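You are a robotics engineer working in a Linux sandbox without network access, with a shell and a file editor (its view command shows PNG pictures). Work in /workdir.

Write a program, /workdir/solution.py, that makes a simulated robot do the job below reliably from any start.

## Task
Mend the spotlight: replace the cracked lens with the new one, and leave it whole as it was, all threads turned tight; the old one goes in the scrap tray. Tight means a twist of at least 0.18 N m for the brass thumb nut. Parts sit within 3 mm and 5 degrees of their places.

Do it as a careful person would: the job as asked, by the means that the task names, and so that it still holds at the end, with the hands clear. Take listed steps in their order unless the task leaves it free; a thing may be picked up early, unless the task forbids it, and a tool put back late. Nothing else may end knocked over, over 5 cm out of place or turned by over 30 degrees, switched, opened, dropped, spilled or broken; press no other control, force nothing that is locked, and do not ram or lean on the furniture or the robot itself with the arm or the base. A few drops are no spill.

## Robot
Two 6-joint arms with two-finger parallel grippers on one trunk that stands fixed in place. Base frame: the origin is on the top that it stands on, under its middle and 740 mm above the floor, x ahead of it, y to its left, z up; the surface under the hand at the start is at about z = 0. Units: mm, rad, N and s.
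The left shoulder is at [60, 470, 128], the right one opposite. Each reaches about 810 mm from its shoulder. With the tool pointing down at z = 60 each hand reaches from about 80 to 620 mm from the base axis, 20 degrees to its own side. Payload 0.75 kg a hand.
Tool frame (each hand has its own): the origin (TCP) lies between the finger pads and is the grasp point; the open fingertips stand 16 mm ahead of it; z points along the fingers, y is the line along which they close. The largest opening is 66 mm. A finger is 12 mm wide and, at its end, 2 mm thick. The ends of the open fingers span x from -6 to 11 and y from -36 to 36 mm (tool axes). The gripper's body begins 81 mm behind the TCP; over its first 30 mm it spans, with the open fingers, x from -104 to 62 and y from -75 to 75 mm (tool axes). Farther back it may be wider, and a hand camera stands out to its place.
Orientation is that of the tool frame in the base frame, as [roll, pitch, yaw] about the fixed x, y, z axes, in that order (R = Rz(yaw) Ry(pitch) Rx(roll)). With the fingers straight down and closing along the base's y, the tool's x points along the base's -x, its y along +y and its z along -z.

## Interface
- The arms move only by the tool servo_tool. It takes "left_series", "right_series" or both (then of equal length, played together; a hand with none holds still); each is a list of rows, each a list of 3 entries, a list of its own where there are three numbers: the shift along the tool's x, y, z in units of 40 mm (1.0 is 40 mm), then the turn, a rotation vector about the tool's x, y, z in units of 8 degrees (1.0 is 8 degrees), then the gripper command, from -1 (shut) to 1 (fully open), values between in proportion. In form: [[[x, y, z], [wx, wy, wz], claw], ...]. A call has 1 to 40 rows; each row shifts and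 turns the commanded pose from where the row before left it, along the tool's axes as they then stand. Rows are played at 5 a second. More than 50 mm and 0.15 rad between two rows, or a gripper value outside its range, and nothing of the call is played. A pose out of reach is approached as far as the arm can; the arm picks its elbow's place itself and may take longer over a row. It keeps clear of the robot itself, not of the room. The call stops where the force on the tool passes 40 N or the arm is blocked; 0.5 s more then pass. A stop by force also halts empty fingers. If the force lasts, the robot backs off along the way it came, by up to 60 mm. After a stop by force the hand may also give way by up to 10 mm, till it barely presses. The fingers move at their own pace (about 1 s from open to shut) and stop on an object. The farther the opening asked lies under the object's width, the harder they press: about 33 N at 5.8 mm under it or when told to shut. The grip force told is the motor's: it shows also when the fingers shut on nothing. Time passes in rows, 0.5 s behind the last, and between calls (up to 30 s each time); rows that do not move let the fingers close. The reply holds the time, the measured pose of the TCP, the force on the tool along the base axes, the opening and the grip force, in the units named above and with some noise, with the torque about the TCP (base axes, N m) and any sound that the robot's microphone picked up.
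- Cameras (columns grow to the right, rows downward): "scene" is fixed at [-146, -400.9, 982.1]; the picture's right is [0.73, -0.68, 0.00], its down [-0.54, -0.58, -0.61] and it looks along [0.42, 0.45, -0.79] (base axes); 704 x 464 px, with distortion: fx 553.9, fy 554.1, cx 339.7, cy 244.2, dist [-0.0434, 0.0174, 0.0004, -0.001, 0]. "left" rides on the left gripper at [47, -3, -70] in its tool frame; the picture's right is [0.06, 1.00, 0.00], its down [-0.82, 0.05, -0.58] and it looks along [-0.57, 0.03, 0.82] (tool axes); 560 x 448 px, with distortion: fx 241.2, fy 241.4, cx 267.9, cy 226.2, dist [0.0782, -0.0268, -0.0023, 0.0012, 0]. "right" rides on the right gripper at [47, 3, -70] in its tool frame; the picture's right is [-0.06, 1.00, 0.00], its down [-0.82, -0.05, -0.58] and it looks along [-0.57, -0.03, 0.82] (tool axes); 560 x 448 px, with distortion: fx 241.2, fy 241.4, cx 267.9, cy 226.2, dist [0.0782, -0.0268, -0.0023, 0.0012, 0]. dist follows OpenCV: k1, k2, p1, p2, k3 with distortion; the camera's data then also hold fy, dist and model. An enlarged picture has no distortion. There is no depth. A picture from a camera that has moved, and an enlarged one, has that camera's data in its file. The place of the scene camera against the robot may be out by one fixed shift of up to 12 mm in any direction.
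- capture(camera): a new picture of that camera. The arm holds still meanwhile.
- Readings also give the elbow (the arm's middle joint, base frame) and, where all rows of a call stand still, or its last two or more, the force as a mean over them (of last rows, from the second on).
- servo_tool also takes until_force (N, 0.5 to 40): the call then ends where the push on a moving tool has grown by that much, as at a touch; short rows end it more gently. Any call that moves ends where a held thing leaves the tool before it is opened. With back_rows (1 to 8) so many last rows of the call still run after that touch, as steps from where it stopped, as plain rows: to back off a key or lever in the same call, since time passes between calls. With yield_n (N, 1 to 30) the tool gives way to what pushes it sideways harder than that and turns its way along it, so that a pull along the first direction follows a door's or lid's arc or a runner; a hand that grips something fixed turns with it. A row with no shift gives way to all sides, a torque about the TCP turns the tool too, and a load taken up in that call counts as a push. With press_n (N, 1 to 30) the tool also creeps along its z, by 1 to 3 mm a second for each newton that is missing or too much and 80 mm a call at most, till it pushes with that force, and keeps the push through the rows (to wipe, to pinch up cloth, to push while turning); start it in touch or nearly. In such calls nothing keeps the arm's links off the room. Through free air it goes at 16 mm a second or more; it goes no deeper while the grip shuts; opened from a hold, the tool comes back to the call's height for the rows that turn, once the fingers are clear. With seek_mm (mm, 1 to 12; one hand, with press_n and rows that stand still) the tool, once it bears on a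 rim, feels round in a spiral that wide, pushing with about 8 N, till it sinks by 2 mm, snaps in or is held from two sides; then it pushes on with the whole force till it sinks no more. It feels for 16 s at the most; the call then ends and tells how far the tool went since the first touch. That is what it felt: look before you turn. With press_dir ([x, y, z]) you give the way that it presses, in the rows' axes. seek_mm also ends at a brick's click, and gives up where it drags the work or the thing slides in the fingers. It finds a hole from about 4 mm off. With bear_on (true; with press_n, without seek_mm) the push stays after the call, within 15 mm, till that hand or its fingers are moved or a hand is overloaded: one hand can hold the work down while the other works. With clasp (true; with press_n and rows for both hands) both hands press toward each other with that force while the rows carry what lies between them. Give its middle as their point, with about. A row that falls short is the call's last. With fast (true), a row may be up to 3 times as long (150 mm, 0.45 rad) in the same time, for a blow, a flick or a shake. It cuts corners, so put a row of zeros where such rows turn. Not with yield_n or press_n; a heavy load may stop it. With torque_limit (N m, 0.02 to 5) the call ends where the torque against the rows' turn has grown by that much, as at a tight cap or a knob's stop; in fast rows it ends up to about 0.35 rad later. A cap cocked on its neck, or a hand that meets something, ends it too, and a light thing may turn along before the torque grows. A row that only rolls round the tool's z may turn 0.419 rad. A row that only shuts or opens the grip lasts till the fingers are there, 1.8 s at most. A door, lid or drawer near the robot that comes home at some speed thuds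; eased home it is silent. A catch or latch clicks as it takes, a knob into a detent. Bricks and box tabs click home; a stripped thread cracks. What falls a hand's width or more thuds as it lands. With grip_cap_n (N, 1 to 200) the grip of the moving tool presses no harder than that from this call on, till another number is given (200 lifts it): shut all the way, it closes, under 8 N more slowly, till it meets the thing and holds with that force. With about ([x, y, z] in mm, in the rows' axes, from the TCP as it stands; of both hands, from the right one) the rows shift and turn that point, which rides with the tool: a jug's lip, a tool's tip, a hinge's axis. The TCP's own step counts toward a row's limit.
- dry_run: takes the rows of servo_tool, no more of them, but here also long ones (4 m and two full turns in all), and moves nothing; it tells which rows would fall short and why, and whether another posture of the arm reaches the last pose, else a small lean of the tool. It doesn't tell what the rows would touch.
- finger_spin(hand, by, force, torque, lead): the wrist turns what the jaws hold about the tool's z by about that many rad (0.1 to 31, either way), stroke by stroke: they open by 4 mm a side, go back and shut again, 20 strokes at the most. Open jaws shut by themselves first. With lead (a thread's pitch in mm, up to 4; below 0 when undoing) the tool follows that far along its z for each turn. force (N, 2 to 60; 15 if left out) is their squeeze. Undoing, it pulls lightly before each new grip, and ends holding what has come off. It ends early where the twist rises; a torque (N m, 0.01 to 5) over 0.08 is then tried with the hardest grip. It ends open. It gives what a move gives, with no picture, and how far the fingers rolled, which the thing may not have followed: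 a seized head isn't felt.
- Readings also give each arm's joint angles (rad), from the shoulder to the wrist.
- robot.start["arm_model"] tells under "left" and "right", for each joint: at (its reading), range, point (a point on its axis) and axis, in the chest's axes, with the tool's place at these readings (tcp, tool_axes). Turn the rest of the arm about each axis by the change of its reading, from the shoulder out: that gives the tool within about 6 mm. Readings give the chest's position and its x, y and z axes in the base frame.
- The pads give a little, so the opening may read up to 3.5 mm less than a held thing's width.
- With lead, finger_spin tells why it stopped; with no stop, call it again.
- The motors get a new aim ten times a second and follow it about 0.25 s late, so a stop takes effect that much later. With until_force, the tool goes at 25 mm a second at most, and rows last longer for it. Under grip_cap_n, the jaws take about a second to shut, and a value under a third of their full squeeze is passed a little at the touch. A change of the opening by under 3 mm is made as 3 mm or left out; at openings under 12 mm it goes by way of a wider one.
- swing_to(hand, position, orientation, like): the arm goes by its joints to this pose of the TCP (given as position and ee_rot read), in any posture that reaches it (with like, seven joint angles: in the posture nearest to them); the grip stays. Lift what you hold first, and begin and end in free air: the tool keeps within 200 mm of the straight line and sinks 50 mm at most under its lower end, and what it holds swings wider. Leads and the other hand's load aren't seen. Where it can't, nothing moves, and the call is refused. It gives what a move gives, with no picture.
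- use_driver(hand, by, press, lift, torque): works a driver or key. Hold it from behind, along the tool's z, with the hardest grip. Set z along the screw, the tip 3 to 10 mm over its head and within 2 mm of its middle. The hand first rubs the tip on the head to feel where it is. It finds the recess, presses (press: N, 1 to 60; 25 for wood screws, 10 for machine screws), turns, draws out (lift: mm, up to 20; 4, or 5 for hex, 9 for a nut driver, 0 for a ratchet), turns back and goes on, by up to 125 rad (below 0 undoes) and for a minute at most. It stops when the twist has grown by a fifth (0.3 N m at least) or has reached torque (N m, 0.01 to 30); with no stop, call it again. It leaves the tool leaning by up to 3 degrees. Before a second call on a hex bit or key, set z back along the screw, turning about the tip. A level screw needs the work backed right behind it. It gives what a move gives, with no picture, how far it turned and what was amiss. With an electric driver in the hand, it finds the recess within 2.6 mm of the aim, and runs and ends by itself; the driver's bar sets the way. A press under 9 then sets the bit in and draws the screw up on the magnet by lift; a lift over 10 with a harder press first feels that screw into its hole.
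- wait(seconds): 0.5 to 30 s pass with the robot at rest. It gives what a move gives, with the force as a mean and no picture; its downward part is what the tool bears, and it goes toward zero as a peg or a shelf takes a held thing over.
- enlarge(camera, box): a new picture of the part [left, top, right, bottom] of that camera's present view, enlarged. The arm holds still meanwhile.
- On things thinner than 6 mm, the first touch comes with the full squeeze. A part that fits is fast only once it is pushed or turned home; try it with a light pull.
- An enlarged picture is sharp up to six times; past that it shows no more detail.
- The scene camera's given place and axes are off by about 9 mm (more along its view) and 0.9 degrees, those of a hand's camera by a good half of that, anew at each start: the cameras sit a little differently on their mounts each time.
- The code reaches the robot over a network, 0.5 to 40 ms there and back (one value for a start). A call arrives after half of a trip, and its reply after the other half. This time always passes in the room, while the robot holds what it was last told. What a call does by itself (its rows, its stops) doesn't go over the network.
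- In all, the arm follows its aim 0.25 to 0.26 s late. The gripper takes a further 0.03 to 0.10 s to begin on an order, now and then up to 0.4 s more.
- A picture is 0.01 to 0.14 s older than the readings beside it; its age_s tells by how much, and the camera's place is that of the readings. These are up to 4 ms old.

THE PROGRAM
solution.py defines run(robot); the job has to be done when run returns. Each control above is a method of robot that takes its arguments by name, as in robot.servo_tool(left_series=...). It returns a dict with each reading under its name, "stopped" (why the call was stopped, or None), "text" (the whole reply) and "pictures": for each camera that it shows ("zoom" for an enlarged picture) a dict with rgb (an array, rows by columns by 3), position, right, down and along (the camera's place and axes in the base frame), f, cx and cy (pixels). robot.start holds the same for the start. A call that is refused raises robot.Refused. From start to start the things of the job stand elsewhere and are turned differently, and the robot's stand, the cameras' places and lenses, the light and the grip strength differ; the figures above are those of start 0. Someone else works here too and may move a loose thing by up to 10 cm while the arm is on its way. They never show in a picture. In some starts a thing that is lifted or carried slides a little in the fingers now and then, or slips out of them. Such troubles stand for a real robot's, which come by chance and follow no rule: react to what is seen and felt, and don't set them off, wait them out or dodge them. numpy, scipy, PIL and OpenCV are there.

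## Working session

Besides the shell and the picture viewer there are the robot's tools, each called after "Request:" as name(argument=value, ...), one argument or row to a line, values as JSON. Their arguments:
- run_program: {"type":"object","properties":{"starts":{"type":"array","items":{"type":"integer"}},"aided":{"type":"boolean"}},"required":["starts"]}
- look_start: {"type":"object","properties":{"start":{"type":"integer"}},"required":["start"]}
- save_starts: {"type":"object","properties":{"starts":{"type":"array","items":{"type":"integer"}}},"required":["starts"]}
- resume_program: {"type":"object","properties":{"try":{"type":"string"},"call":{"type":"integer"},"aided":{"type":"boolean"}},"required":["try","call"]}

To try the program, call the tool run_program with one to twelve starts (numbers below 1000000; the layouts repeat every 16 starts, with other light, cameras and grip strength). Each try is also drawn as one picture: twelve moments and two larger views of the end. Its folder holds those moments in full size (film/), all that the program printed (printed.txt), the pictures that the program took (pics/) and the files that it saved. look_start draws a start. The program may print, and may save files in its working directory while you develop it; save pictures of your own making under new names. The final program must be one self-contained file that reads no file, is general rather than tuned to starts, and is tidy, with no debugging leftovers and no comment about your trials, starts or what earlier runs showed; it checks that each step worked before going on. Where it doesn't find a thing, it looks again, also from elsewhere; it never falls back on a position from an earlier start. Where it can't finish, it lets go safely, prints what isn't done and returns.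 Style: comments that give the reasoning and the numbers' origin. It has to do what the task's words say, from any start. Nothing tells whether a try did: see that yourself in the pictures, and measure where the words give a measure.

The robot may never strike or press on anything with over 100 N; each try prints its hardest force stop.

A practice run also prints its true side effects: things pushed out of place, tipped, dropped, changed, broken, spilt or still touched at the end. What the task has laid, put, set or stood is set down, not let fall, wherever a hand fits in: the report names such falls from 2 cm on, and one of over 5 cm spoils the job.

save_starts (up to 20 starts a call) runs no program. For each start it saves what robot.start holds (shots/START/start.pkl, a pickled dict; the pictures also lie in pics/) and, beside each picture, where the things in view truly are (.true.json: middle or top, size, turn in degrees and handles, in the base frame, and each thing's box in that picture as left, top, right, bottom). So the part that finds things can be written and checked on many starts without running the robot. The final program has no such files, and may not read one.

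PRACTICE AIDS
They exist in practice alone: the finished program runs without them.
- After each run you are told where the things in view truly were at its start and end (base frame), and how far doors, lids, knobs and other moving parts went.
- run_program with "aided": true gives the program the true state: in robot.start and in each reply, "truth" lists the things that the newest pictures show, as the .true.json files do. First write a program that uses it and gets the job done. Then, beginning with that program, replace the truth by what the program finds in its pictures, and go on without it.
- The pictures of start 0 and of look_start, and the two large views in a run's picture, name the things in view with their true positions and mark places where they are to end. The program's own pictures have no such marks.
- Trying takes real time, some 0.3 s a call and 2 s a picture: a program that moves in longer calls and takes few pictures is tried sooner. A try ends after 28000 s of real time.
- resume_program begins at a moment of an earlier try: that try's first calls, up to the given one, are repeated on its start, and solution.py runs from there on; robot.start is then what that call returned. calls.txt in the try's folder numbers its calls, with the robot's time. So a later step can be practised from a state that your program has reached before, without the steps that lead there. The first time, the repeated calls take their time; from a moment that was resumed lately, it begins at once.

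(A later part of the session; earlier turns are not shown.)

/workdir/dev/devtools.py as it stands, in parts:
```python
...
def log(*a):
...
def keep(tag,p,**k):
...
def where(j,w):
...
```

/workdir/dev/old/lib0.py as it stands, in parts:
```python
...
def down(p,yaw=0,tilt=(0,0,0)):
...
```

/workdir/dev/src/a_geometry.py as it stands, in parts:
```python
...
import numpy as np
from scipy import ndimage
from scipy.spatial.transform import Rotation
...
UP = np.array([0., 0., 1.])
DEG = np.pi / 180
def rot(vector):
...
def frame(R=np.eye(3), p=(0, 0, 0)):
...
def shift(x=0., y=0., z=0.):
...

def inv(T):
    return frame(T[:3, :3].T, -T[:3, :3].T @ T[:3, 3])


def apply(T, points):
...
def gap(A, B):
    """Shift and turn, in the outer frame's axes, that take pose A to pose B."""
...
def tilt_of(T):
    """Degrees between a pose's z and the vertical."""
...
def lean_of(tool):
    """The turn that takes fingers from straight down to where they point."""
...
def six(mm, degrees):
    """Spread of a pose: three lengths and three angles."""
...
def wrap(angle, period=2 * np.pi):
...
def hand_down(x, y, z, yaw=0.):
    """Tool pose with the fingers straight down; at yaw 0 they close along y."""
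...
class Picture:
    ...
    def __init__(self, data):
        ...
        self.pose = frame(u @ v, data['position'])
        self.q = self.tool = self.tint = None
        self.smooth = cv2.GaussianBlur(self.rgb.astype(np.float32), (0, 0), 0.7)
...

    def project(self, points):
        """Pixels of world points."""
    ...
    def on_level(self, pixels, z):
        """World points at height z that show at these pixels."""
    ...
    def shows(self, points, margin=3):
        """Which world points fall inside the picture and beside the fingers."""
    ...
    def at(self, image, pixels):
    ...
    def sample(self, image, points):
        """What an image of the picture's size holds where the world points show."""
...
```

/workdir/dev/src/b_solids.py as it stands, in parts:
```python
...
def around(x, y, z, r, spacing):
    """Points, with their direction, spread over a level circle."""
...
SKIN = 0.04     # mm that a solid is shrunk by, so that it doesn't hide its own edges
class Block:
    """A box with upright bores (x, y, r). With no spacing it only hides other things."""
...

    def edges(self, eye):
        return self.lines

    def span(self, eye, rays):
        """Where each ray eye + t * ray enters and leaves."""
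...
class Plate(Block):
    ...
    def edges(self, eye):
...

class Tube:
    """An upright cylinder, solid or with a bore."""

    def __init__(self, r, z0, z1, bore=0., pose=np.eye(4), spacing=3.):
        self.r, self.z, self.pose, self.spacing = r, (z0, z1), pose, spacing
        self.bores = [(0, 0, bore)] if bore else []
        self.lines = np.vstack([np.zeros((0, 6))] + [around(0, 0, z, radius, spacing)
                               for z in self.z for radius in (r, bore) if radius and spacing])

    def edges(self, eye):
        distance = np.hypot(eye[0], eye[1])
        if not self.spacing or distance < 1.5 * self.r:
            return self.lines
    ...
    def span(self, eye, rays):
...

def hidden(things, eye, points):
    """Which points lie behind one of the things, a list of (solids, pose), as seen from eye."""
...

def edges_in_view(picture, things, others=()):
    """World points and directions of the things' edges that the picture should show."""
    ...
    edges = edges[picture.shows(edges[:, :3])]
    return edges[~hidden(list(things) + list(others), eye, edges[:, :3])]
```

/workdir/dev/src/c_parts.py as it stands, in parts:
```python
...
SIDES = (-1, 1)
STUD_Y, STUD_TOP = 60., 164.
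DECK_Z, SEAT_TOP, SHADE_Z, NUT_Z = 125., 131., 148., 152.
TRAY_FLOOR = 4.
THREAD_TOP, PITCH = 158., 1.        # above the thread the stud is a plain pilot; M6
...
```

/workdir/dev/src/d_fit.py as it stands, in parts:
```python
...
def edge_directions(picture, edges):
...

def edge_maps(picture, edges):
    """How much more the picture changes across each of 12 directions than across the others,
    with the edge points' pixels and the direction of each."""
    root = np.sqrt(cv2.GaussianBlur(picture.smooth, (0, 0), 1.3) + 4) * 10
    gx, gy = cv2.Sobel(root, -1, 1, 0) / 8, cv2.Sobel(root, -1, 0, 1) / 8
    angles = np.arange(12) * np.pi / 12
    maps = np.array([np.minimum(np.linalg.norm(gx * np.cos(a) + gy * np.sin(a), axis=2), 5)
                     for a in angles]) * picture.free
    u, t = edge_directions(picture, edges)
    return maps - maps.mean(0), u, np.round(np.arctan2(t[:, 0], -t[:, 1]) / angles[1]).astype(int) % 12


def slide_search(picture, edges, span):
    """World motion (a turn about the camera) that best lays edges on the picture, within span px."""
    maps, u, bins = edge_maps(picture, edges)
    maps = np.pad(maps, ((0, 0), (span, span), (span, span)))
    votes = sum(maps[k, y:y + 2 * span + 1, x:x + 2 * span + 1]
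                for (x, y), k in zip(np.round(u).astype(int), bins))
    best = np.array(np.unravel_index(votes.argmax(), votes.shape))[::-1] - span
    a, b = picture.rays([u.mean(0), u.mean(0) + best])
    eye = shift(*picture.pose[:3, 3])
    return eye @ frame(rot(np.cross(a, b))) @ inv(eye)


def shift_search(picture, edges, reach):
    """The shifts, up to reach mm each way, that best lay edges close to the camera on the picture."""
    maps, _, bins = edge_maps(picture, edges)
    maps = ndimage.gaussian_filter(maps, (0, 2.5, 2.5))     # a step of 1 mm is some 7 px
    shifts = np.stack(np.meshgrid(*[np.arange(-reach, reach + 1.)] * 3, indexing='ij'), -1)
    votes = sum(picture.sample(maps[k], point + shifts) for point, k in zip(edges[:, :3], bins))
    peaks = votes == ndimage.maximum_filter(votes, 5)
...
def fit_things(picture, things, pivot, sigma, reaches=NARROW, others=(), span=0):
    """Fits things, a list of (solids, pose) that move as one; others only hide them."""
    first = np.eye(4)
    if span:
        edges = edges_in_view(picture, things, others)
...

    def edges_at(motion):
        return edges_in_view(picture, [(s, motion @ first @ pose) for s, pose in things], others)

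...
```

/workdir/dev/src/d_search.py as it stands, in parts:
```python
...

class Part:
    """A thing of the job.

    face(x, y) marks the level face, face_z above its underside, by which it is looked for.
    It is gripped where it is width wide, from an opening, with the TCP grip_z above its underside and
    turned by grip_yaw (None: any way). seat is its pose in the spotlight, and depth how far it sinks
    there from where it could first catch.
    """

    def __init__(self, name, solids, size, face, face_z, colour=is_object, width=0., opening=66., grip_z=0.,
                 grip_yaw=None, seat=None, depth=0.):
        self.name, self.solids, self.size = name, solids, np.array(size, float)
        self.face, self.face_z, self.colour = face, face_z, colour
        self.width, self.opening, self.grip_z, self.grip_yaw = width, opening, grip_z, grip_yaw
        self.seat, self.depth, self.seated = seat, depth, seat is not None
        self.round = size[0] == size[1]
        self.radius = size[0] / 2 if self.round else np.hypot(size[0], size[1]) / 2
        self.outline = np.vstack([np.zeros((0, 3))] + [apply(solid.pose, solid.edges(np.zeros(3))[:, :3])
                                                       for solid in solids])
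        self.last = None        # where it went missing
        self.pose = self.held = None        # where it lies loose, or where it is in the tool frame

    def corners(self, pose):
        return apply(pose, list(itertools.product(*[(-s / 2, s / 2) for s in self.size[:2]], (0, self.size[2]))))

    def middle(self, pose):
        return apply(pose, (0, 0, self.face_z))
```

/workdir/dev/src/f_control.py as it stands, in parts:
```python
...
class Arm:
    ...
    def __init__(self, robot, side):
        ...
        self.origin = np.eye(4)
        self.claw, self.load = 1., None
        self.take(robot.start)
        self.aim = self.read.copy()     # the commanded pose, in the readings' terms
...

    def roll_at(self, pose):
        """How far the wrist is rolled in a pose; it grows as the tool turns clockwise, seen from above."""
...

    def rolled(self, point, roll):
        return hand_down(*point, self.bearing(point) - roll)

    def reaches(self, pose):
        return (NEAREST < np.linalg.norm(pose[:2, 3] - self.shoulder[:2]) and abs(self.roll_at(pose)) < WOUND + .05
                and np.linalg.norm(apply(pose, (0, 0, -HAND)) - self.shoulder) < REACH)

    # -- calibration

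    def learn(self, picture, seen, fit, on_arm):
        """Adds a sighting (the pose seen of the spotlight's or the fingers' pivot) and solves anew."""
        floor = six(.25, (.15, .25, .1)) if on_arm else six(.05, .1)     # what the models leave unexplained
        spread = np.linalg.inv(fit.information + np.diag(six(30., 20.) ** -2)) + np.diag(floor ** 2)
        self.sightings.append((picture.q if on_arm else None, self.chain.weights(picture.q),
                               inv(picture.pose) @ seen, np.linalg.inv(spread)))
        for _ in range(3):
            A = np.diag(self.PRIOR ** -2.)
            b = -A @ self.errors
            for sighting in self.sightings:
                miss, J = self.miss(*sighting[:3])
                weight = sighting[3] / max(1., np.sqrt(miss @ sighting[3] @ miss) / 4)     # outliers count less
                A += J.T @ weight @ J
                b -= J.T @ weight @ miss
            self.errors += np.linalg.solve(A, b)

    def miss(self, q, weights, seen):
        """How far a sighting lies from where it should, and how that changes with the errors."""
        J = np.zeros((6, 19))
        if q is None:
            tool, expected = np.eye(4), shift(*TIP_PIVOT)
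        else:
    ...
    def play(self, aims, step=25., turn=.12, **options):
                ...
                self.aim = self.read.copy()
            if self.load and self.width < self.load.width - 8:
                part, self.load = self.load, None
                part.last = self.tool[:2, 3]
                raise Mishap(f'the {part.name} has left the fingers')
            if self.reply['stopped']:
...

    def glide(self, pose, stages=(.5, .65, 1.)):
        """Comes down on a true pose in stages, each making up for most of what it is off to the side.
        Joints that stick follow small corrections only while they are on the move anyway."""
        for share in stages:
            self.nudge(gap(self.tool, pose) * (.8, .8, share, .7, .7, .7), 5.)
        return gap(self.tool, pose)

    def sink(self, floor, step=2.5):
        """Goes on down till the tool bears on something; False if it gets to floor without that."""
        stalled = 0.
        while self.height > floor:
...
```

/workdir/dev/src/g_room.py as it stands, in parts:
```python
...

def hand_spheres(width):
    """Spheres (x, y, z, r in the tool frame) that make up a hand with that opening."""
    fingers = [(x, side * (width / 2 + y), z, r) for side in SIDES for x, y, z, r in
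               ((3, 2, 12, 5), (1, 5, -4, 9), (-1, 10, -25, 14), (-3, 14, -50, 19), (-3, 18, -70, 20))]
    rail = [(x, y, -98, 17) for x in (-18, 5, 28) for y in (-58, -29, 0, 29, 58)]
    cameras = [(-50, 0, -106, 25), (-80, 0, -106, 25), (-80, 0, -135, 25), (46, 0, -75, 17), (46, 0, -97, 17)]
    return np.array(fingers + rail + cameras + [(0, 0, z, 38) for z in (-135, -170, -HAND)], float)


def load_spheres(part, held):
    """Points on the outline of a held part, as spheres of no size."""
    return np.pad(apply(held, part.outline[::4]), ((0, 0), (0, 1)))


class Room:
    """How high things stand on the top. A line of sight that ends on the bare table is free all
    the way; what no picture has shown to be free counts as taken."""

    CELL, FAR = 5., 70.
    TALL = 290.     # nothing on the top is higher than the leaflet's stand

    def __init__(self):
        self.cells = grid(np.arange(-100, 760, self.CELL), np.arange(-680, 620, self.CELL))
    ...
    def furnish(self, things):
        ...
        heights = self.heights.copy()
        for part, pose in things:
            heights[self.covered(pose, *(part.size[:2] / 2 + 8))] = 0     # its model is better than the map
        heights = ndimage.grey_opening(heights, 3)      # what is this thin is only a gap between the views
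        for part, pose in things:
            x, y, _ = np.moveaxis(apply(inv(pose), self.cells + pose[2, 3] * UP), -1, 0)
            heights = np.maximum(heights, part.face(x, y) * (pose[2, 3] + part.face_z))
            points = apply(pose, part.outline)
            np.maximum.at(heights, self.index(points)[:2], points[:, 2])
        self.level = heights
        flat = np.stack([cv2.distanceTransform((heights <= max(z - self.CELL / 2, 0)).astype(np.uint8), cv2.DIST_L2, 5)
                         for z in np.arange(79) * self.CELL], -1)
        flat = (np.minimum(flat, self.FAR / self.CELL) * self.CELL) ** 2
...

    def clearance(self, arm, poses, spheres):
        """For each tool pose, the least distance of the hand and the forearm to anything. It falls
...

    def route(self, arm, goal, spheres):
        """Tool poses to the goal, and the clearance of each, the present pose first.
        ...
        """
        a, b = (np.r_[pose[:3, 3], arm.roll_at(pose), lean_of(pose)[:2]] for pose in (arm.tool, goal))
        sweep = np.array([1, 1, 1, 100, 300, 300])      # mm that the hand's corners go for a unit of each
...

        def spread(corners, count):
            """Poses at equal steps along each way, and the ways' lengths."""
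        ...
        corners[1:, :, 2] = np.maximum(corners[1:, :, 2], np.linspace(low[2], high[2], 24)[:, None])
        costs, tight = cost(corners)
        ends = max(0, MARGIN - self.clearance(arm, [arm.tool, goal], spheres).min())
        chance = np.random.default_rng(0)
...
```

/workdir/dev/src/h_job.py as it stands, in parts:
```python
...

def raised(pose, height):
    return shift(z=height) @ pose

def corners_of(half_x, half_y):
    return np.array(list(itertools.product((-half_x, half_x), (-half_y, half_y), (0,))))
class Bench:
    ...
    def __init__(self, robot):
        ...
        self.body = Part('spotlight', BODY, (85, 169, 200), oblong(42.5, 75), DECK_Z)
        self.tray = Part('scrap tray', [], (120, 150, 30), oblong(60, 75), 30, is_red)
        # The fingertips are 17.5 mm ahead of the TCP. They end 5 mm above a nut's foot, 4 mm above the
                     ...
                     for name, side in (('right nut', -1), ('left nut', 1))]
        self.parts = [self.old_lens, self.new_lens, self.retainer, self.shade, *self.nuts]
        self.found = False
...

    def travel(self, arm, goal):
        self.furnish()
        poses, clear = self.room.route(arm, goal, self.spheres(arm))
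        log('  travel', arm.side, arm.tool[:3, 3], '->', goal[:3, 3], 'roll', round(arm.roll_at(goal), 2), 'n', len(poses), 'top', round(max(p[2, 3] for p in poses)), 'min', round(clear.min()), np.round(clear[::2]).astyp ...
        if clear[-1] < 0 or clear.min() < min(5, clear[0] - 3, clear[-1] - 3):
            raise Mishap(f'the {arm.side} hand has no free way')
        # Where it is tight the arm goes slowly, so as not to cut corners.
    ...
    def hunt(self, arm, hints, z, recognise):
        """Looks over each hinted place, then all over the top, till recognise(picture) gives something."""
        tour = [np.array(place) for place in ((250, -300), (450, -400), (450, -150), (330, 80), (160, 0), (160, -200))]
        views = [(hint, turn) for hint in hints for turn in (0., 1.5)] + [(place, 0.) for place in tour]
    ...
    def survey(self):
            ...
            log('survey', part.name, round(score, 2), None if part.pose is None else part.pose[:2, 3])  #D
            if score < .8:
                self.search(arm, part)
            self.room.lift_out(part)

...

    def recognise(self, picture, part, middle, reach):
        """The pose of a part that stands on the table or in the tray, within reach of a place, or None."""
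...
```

View /workdir/pics/a.png

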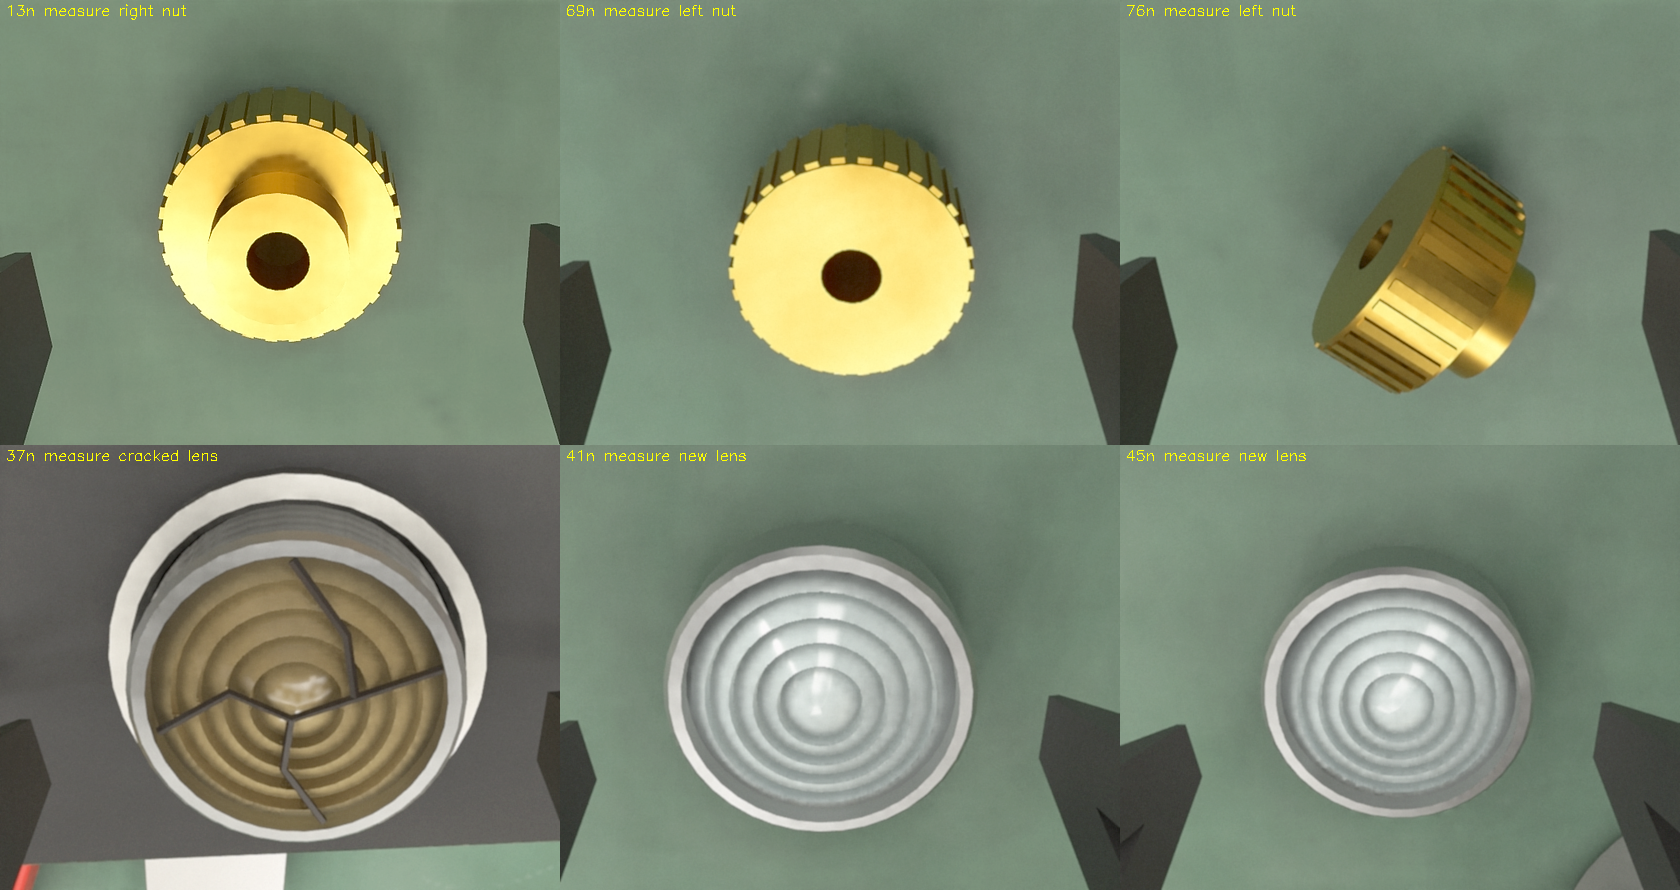

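```bash
cd /workdir/dev; cat > ed.py <<'EOF'
def sub(f,a,b):
    f='/workdir/dev/src/'+f;s=open(f).read();assert s.count(a)==1,(f,a,s.count(a));open(f,'w').write(s.replace(a,b))
def between(f,a,b,new):
    f='/workdir/dev/src/'+f;s=open(f).read();assert s.count(a)==1,(f,a,s.count(a));i=s.index(a);j=len(s) if b is None else s.index(b,i)
    open(f,'w').write(s[:i]+new+s[j:])
EOF
python3 - <<'EOF'
from ed import *
# ---- geometry
sub('a_geometry.py','''def inv(T):''','''def turned(x=0., y=0., z=0.):
    """A turn by a rotation vector in degrees."""
    return frame(rot(np.array([x, y, z]) * DEG))


def raised(pose, height):
    return shift(z=height) @ pose


def backed(tool, distance):
    return tool @ shift(z=-distance)


def inv(T):''')
sub('a_geometry.py',"self.q = self.tool = self.tint = None","self.q = self.tool = self.tint = self.slopes = None")
# ---- solids
between('b_solids.py','class Tube:','    def edges(self, eye):\n        distance','''class Tube:
    """An upright cylinder, solid or with a bore."""

    def __init__(self, r, z0, z1, bore=0., pose=np.eye(4), spacing=3., rims=True):
        self.r, self.z, self.pose, self.spacing = r, (z0, z1), pose, spacing
        self.bores = [(0, 0, bore)] if bore else []
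        self.lines = np.vstack([np.zeros((0, 6))] + [around(0, 0, z, radius, spacing) for z in self.z
                                                     for radius in (r, bore) if radius and rims])

''')
sub('b_solids.py',"if not self.spacing or distance < 1.5 * self.r:","if distance < 1.5 * self.r:")
between('b_solids.py','def hidden(','def edges_in_view','''def first_hit(things, eye, points):
    """The share of the way from eye to each point that is free of the things, a list of (solids, pose)."""
    free = np.ones(len(points))
    for solids, pose in things:
        for solid in solids:
            back = inv(pose @ solid.pose)
            start = apply(back, eye)
            rays = apply(back, points) - start
            rays[np.abs(rays) < 1e-9] = 1e-9
            enter, leave = solid.span(start, rays)
            leave = np.minimum(leave, 1)
            hit = (enter < leave) & (leave > 0)
            for x, y, r in solid.bores:
                off = [np.hypot(*(start[:2] - (x, y) + t[:, None] * rays[:, :2]).T) for t in (enter, leave)]
                hit &= np.maximum(*off) > r + 2 * SKIN
            free[hit] = np.minimum(free, enter)[hit]
    return free


''')
sub('b_solids.py',"return edges[~hidden(list(things) + list(others), eye, edges[:, :3])]","return edges[first_hit(list(things) + list(others), eye, edges[:, :3]) == 1]")
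between('c_parts.py','NUT = [',None,'''NUT = [Tube(13, 16.8, 16.9, bore=3.33), Tube(13.2, 6.4, 16, rims=False), Tube(13.3, 6.3, 6.4, spacing=6),   # head
       Tube(8, 0, 6.3), Tube(3.33, -.1, 0, spacing=4)]         # the foot and the bore's end in it

TRAY = [Block((-60, -75, 0), (60, 75, 30), spacing=0)]
''')
# ---- fit
between('d_fit.py','def edge_maps(','def shift_search','''def edge_maps(picture, edges):
    """How much more the picture changes across each of 12 directions than across the others,
    with the edge points' pixels and the direction of each."""
    if picture.slopes is None:
        root = np.sqrt(cv2.GaussianBlur(picture.smooth, (0, 0), 1.3) + 4) * 10
        gx, gy = cv2.Sobel(root, -1, 1, 0) / 8, cv2.Sobel(root, -1, 0, 1) / 8
        maps = np.array([np.minimum(np.linalg.norm(gx * np.cos(a) + gy * np.sin(a), axis=2), 5)
                         for a in np.arange(12) * 15 * DEG], np.float32) * picture.free
        picture.slopes = maps - maps.mean(0)
    u, t = edge_directions(picture, edges)
    return picture.slopes, u, np.round(np.arctan2(t[:, 0], -t[:, 1]) / (15 * DEG)).astype(int) % 12


def slide_search(picture, edges, span):
    """World motion (a turn about the camera) that best lays edges on the picture, within span px,
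    and how much speaks for it."""
    if len(edges) < 12:
        return np.eye(4), 0.
    maps, u, bins = edge_maps(picture, edges)
    votes = np.zeros((2 * span + 1,) * 2, np.float32)
    for (x, y), k in zip(np.round(u).astype(int) - span, bins):
        patch = maps[k, max(y, 0):y + len(votes), max(x, 0):x + len(votes)]
        votes[max(-y, 0):, max(-x, 0):][:patch.shape[0], :patch.shape[1]] += patch
    best = np.array(np.unravel_index(votes.argmax(), votes.shape))[::-1] - span
    a, b = picture.rays([u.mean(0), u.mean(0) + best])
    eye = shift(*picture.pose[:3, 3])
    return eye @ frame(rot(np.cross(a, b))) @ inv(eye), votes.max() / np.sqrt(len(u))


''')
between('d_fit.py','''    first = np.eye(4)
    if span:''','''    def edges_at(motion):
        return edges_in_view(picture, [(s,''','''    first = slide_search(picture, edges_in_view(picture, things, others), span)[0] if span else np.eye(4)

''')
# ---- parts
between('d_search.py','class Part:',None,'''class Part:
    """A thing of the job.

    face(x, y) marks the level face, face_z above its underside, by which it is looked for.
    To be fitted it is gripped where it is width wide, with the TCP grip_z above its underside and
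    turned by grip_yaw (None: any way). seat is its pose in the spotlight, and depth how far it sinks
    there from where it could first catch. tipped lists the turns from upright to the other ways in which
    it can lie, and pinches the places where it can then be gripped: (a pose that closes along y, width).
    """

    def __init__(self, name, solids, size, face, face_z, colour=is_object, width=0., grip_z=0., grip_yaw=None,
                 seat=None, depth=0., tipped=(), pinches=()):
        self.name, self.solids, self.size = name, solids, np.array(size, float)
        self.face, self.face_z, self.colour = face, face_z, colour
        self.width, self.grip_z, self.grip_yaw, self.pinches = width, grip_z, grip_yaw, pinches
        self.seat, self.depth, self.seated = seat, depth, seat is not None
        self.round = size[0] == size[1]
        self.radius = size[0] / 2 if self.round else np.hypot(size[0], size[1]) / 2
        self.outline = np.vstack([apply(solid.pose, solid.edges(np.zeros(3))[:, :3]) for solid in solids])
        self.rests = [np.eye(4)] + [raised(turn, -apply(turn, self.outline)[:, 2].min()) for turn in tipped]
        self.pose = self.held = None        # where it lies loose, or where it is in the tool frame
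        self.last = None                    # where it went missing

    def corners(self, pose):
        return apply(pose, list(itertools.product(*[(-s / 2, s / 2) for s in self.size[:2]], (0, self.size[2]))))

    def middle(self, pose):
        return apply(pose, (0, 0, self.face_z))

    def centre(self, pose):
        return apply(pose, (0, 0, self.size[2] / 2))

    def bottom(self, pose):
        return apply(pose, self.outline)[:, 2].min()

    def stands(self, pose):
        """Whether that is upright on the table."""
        return tilt_of(pose) < 8 and pose[2, 3] < 10

    def lose(self, pose):
        self.last, self.pose, self.seated = pose, None, False
''')
# ---- arm
between('f_control.py','''    def roll_at(self, pose):''','''    # -- calibration''','''    def rolled(self, point, roll):
        return hand_down(*point, self.bearing(point) - roll)

    def posture(self, poses):
        """For tool poses: the wrist, the elbow, the wrist's roll, and the mm left before the arm gets
        to one of its limits. The roll grows as the tool turns clockwise, seen from above."""
        ahead, across = poses[:, :3, 2], poses[:, :3, 1]
        wrist = poses[:, :3, 3] - HAND * ahead
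        length = np.linalg.norm(wrist - self.shoulder, axis=1, keepdims=True)
        out = (wrist - self.shoulder) / length
        up = UP - out * out[:, 2:]
        run = (length ** 2 + UPPER_ARM ** 2 - FOREARM ** 2) / (2 * length)
        elbow = self.shoulder + run * out + (np.sqrt(np.maximum(UPPER_ARM ** 2 - run ** 2, 0))
                                             * up / np.linalg.norm(up, axis=1, keepdims=True))
        hinge = np.cross(wrist - elbow, ahead)
        bend = np.arctan2(np.linalg.norm(hinge, axis=1), ((wrist - elbow) * ahead).sum(1))
        roll = np.arctan2((np.cross(hinge, across) * ahead).sum(1), (hinge * across).sum(1))
        # The wrist bends by 2.2 rad at most. Nearly straight or bent back, it would spin the forearm.
        twist = np.arctan2(np.hypot(hinge[:, 2], (hinge * out).sum(1)), (hinge * np.cross(UP, out)).sum(1))
        leeway = np.min([2.5 * (REACH - length[:, 0]), np.linalg.norm((wrist - self.shoulder)[:, :2], axis=1) - NEAREST,
                         200 * (WOUND + .05 - abs(roll)), 500 * (2.14 - bend), 150 * (bend - .5), 60 * (2 - twist)], 0)
        return wrist, elbow, roll, leeway

    def roll_at(self, pose):
        return self.posture(pose[None])[2][0]

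    def reaches(self, pose):
        return self.posture(pose[None])[3][0] > 0

''')
sub('f_control.py','''        self.claw, self.load = 1., None
''','''        self.claw, self.load, self.gripped = 1., None, 0.
''')
sub('f_control.py','''            if self.load and self.width < self.load.width - 8:
                part, self.load = self.load, None
                part.last = self.tool[:2, 3]
''','''            if self.load and self.width < max(self.gripped - 7, self.gripped / 2):
                part, self.load = self.load, None
                part.lose(self.tool @ part.held)
''')
between('f_control.py','    def glide(','    def sink(','''    def glide(self, pose, stages=(.5, .65, 1.)):
        """Goes ahead to a true pose in stages, each making up for most of what it is off to the side.
        Joints that stick follow small corrections only while they are on the move anyway."""
        for share in stages:
            way = gap(self.tool, pose)
            ahead = pose[:3, 2] * (way[:3] @ pose[:3, 2])
            self.nudge(np.r_[share * ahead + .8 * (way[:3] - ahead), .7 * way[3:]], 5.)
        return gap(self.tool, pose)

''')
# ---- room
between('g_room.py','def hand_spheres(','class Room:','''def hand_spheres(width):
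    """Spheres that make up a hand with that opening: x, y, z in the tool frame, the radius, and how high
    the middle has to stay over the table."""
    fingers = [(x, side * (width / 2 + y), z, r) for side in SIDES for x, y, z, r in
               ((3, 2, 12, 5), (1, 5, -4, 9), (-1, 10, -25, 14), (-3, 14, -50, 19), (-3, 18, -70, 20))]
    rail = [(x, y, -98, 17) for x in (-18, 5, 28) for y in (-58, -29, 0, 29, 58)]
    cameras = [(-50, 0, -106, 25), (-80, 0, -106, 25), (-80, 0, -135, 25), (46, 0, -75, 17), (46, 0, -97, 17)]
    spheres = np.array(fingers + rail + cameras + [(0, 0, z, 38) for z in (-135, -170, -HAND)], float)
    return np.c_[spheres, spheres[:, 3] + 3 + .07 * (12 - spheres[:, 2])]       # 4 degrees of doubt


def load_spheres(part, held, height=15.):
    """Points on the outline of a held part, as spheres of no size."""
    points = apply(held, part.outline[::4])
    return np.c_[points, np.tile((0, height), (len(points), 1))]


def placed(spheres, poses):
    return poses[:, None, :3, 3] + spheres[:, :3] @ poses[:, :3, :3].transpose(0, 2, 1)


''')
between('g_room.py','''        for part, pose in things:
            heights[self.covered''','''        self.level = heights''','''        for part, pose in things:
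            if part.stands(pose):
                heights[self.covered(pose, *(part.size[:2] / 2 + 8))] = 0     # its model is better than the map
        heights = ndimage.grey_opening(heights, 3)      # what is this thin is only a gap between the views
        for part, pose in things:
            near, sky = np.linalg.norm((self.cells - pose[:3, 3])[..., :2], axis=2) < 110, 1e5
            tops = sky * (1 - first_hit([(part.solids, pose)], pose[:3, 3] + sky * UP, self.cells[near]))
            heights[near] = np.maximum(heights[near], np.round(tops, 1))
            points = apply(pose, part.outline)
            np.maximum.at(heights, self.index(points)[:2], points[:, 2])
''')
between('g_room.py','''    def clearance(''','''    def route(''','''    def strangers(self, picture):
        """What a picture shows where the map has the table bare and in view: each patch's points."""
        eye = picture.pose[:3, 3]
        odd = picture.shows(self.cells) & picture.sample(is_object(picture), self.cells)
        for z in np.arange(0, min(eye[2], self.TALL), 8):
            odd[odd] = self.distance[self.index(self.cells[odd] + (eye - self.cells[odd]) * z / eye[2])] > 6
        labels, count = ndimage.label(ndimage.binary_closing(ndimage.binary_opening(odd, np.ones((2, 2))), iterations=2))
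        return [self.cells[labels == k + 1] for k in range(count)]

    def clearance(self, arm, poses, spheres):
        """For each tool pose, the least distance of the hand and the forearm to anything. It falls
        below zero inside things, and also where the pose gets too low or out of reach."""
        poses = np.asarray(poses)
        points = placed(spheres, poses)
        hand = (self.distance[self.index(points)] - spheres[:, 3]).min(1)
        wrist, elbow, _, leeway = arm.posture(poses)
        forearm = self.distance[self.index(np.linspace(wrist, elbow, 10, axis=1)[:, 1:7])].min(1) - 35
        return np.min([hand, forearm, MARGIN + leeway, MARGIN + 8 * (points[..., 2] - spheres[:, 4]).min(1)], axis=0)

''')
between('g_room.py','''        a, b = (np.r_[pose[:3, 3]''','''        def spread(''','''        def state_of(pose):
            level, roll = rot(-lean_of(pose)) @ pose[:3, :3], arm.roll_at(pose)
            turn = wrap(arm.bearing(pose[:3, 3]) - np.arctan2(-level[0, 1], level[1, 1]) - roll)
            return np.r_[pose[:3, 3], roll + turn, lean_of(pose)[:2]]

        a, b = state_of(arm.tool), state_of(goal)
        sweep = np.array([1, 1, 1, 100, 200, 200])      # mm that the hand's corners go for a unit of each
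        low = np.min([a, b, (-np.inf, -np.inf, np.inf, -WOUND, -.25, -.25)], axis=0)
        high = np.max([a, b, (np.inf, np.inf, 370, WOUND, .25, .25)], axis=0)

''')
sub('g_room.py','''        costs, tight = cost(corners)
''','''        corners[1::2, 1, 4:] = 0
        costs, tight = cost(corners)
''')
EOF
cat > src/g_turning.py <<'EOF'


# ---------------------------------------------------------------- turning a fallen part upright

PAD = shift(3, 0, 11)       # the middle of the pads' ends in the tool frame


def opening_for(width):
    return min(OPEN, width + 20)


def strain(tools, taking=False):
    """How awkward tool poses are over the table: about 1 for a lean of 45 degrees, infinite where the hand
    gets too low. When taking something the camera, which looks 35 degrees toward -x, should look down."""
    spheres = hand_spheres(OPEN)
    low = (placed(spheres, tools)[..., 2] < spheres[:, 4]).any(1)
    lean, view = (np.degrees(np.arccos(np.clip(-tools[:, 2, :3] @ axis, -1, 1))) for axis in (UP, (-.57, 0, .82)))
    return np.where(low | (lean > 65), np.inf, (lean / 45) ** 2 + taking * (view / 60) ** 2)


class Turning:
    """The ways to hold a part, as tool poses in its frame. The hand's body lets it lean by 44 degrees one way
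    and 53 the other, so a part that lies on its back is set down on its edge in between."""

    def __init__(self, part):
        self.rests = np.array([rest @ turned(z=turn) for rest in part.rests for turn in (0, 180)])
        holds, widths = [], []
        for (pinch, width), turn, angle, flip in itertools.product(part.pinches, (0, 180), range(0, 360, 10), (0, 180)):
            hold = turned(z=turn) @ pinch @ turned(y=angle) @ turned(z=flip) @ inv(PAD)
            spheres = hand_spheres(opening_for(width))
            if (cdist(apply(hold, spheres[:, :3]), part.outline).min(1) > spheres[:, 3] - 1.5).all():
                holds.append(hold)
                widths.append(width)
        self.holds, self.widths = np.array(holds), np.array(widths)
        laying, taking = (np.array([strain(rest @ self.holds, flag) for rest in self.rests]) for flag in (False, True))
        # From each rest the cheapest way to upright is worked out backward; a new grip counts 3.
        self.left_to_do = np.where(self.rests[:, 2, 2] > .99, 0, np.inf)
        for _ in range(4):
            self.after = (laying + self.left_to_do[:, None]).min(0)
            self.left_to_do = np.minimum(self.left_to_do, 3 + (taking + self.after).min(1))
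        self.next_hold = self.holds[(taking + self.after).argmin(1)]
EOF
sed -i 's/^from scipy import ndimage/from scipy import ndimage\nfrom scipy.spatial.distance import cdist/' src/a_geometry.py
python3 - <<'EOF'
from ed import *
between('h_job.py','def raised(','def corners_of','')
between('h_job.py','''        self.tray = Part(''','''        self.parts = [''','''        self.tray = Part('scrap tray', TRAY, (120, 150, 30), oblong(60, 75), 30, is_red)
        # The fingertips are 17.5 mm ahead of the TCP. They end 5 mm above a nut's foot, 4 mm above the
        # lens's seat, 5 mm below the retainer's plate and half way down the shade's short flaps.
        # The tipped poses are the faces of each part's convex hull.
        across, through = turned(z=90), turned(x=90)
        self.old_lens, self.new_lens = (
            Part(name, LENS, (52, 52, 18), disc(26), 18, width=52, grip_z=27.5, seat=shift(z=DECK_Z),
                 depth=SEAT_TOP - DECK_Z, tipped=[turned(y=90), turned(y=180)],
                 pinches=[(shift(z=z), 52) for z in (6, 12)]) for name in ('cracked lens', 'new lens'))
        self.new_lens.seated = False
        self.retainer = Part('retainer', RETAINER, (56, 146, 23), oblong(27.75, 73.1, 21), 23, width=55.5,
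                             grip_z=30.5, grip_yaw=np.pi / 2, seat=shift(z=DECK_Z), depth=STUD_TOP - DECK_Z,
                             tipped=[turned(y=90), turned(x=90), turned(x=180)],
                             pinches=[(shift(0, 0, 19.5) @ across, 55.5), (shift(0, 57, 11.5) @ across, 55.5)]
                             + [(shift(x, 57, 11.5) @ through, 23) for x in (-13, 13)])
        self.shade = Part('shade', SHADE, (76, 146, 53), oblong(27.9, 73.1, 22), 4, width=56, grip_z=31,
                          grip_yaw=0., seat=shift(z=SHADE_Z), depth=STUD_TOP - SHADE_Z,
                          tipped=[turned(y=77.5), turned(x=132.7), turned(x=180)],
                          pinches=[(shift(z=20), 56), (shift(0, 52, 3) @ across, 56)]
                          + [(shift(x, 57, 2) @ through, 4) for x in (-15, 15)])
        self.nuts = [Part(name, NUT, (26, 26, 17), disc(13), 17, width=26, grip_z=22.5,
                          seat=shift(0, side * STUD_Y, NUT_Z), depth=STUD_TOP - THREAD_TOP,
                          tipped=[turned(y=50), turned(y=90), turned(y=180)],
                          pinches=[(shift(z=z), 26) for z in (6.5, 11.5, 14)])
                     for name, side in (('right nut', -1), ('left nut', 1))]
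''')
sub('h_job.py','''    def travel(self, arm, goal):
        self.furnish()
''','''    def travel(self, arm, goal):
        other = self.left if arm is self.right else self.right
        if np.linalg.norm(gap(other.tool, other.home)[:3]) > 60 and goal is not arm.home:
            self.travel(other, other.home)
        self.furnish()
''')
between('h_job.py','''        tour = [np.array(place)''','''        views = ''','''        tour = [np.array([x, y * np.sign(arm.shoulder[1])])
                for x, y in ((250, 300), (450, 400), (450, 150), (330, -80), (160, 0), (160, 200))]
''')
between('h_job.py','''            if score < .8:
                self.search(arm, part)''','''            self.room.lift_out(part)''','''            if score < .8 and part is self.tray:
                self.find_tray()
            elif score < .8:
                part.lose(part.pose)
                self.search(part)
''')
between('h_job.py','''    def recognise(self, picture, part, middle, reach):''',None,'''    def find_tray(self):
        """Looks whether the tray is where it was, and finds it if it isn't."""
        def recognise(picture):
            self.room.carve(picture, doubt=2)
            for score, pose in outline_search(picture, self.tray, 0, arm.tool[:2, 3], 330)[:1]:
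                in_view = picture.shows(apply(pose, grid(np.linspace(-60, 60, 9), np.linspace(-75, 75, 9), 30)))
                log('  tray', round(score, 2), round(in_view.mean(), 2), pose[:2, 3])  #D
                if score > .58 * max(in_view.mean(), .5):
                    return pose
            return None

        arm = self.right
        pose = self.hunt(arm, [] if self.tray.pose is None else [self.tray.pose[:2, 3]], 180, recognise)
        if pose is None:
            raise Trouble('the scrap tray is nowhere to be seen')
        self.tray.pose = pose

    def identify(self, picture, part, guesses, span, sigma):
        """Which of the guessed poses, slid by up to span mm, a close picture bears out best: (score, pose)."""
        others = self.stack(self.spot) + [(other.solids, other.pose) for other in self.parts if other.pose is not None]
        eye, slid = picture.pose[:3, 3], []
        for guess in guesses:
            centre = part.centre(guess)
            motion, votes = slide_search(picture, edges_in_view(picture, [(part.solids, guess)], others),
                                         int(span * picture.f[0] / np.linalg.norm(centre - eye)))
            way = picture.on_level(picture.project(apply(motion, centre)), centre[2])[0] - centre
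            slid.append((votes, shift(*way) @ guess))
        found = []
        for _, guess in sorted(slid, key=lambda pair: -pair[0])[:14]:
            seen = guess
            for reaches in (WIDE, WIDE[2:]):
                fit = fit_things(picture, [(part.solids, seen)], part.centre(seen), sigma, reaches, others)
                seen = fit.motion @ seen
            # A wrong way up may match as well, but then it floats or is sunk into what it lies on.
            off = np.r_[part.bottom(seen) - part.bottom(guess), np.linalg.norm(gap(guess, seen)[3:5])]
            found.append((fit.score * min(1, fit.count / 50) - .01 * ((off / sigma[2:4]) ** 2).sum(), seen, guess, fit, off))
        found.sort(key=lambda f: -f[0])  #D
        log('  identify', part.name, len(guesses), [(round(s, 2), f, round(tilt_of(g)), np.round(o * (1, 57.3), 1).tolist()) for s, p, g, f, o in found[:4]], part.centre(found[0][1]))  #D
        keep('identify ' + part.name, picture, things=[(part.solids, found[0][1])], others=others, guesses=guesses, span=span, sigma=sigma)  #D
        return max(found, key=lambda entry: entry[0])[:2]

    def patches(self, picture, part):
        """The patches of a picture that may be a missing part, the nearest to where it was first."""
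        self.furnish(without=self.tray)
        area = np.prod(np.sort(part.size)[1:]) / Room.CELL ** 2
        patches = [patch for patch in self.room.strangers(picture) if .12 * area < len(patch) < 4 * area]
        was = picture.pose[:3, 3] if part.last is None else part.last[:3, 3]
        return sorted(patches, key=lambda patch: np.linalg.norm(patch.mean(0) - was))[:3]

    def on_table(self, arm, picture, part):
        """The pose of a part that lies any way up on the table or in the tray, or None."""
        places = [patch.mean(0) for patch in self.patches(picture, part)]
        places += [part.centre(pose) for score, pose in outline_search(picture, part, 0, arm.tool[:2, 3], 330)[:2]
                   if score > .7 and not places]
        for place in places:
            pixel = picture.project(place)
            middle = picture.on_level(pixel, part.size[2] / 2)[0]
            if any(other.pose is not None and np.linalg.norm(other.centre(other.pose) - middle) < other.size[0] / 2
                   for other in self.parts):
                continue
            floor = TRAY_FLOOR * self.in_tray(shift(*middle))
            guesses = []
            for rest in part.rests:
                flat = abs(rest[2, 2]) > .99
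                for yaw in np.arange(0, (10 if part.round else 180) if flat else 360, 15 if part.round else 10):
                    pose = raised(turned(z=yaw) @ rest, floor)
                    centre = part.centre(pose)
                    guesses.append(shift(*(picture.on_level(pixel, centre[2])[0] - centre)) @ pose)
            close = arm.look(middle + (1.3 * part.radius + 12) * np.r_[np.eye(3), -np.eye(3)], 5)
            score, seen = self.identify(close, part, guesses, .4 * part.radius + 6, six((4, 4, 2), (2, 2, 6)))
            if score > .5:
                return seen
        return None

    def search(self, part):
        """Finds a part that has gone missing."""
        hints = [] if part.last is None else [part.last[:2, 3]]
        hints += [patch.mean(0)[:2] for patch in self.patches(self.scene(), part)]
        arms = [arm for arm in (self.right, self.left) if arm.sightings]
        for arm in sorted(arms, key=lambda arm: hints and np.linalg.norm(hints[0] - arm.shoulder[:2])):
            part.pose = self.hunt(arm, hints, 210, lambda picture: self.on_table(arm, picture, part))
            if part.pose is not None:
                return
        raise Trouble(f'the {part.name} is nowhere to be seen')
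''')
EOF
```

```text
(no output)
```

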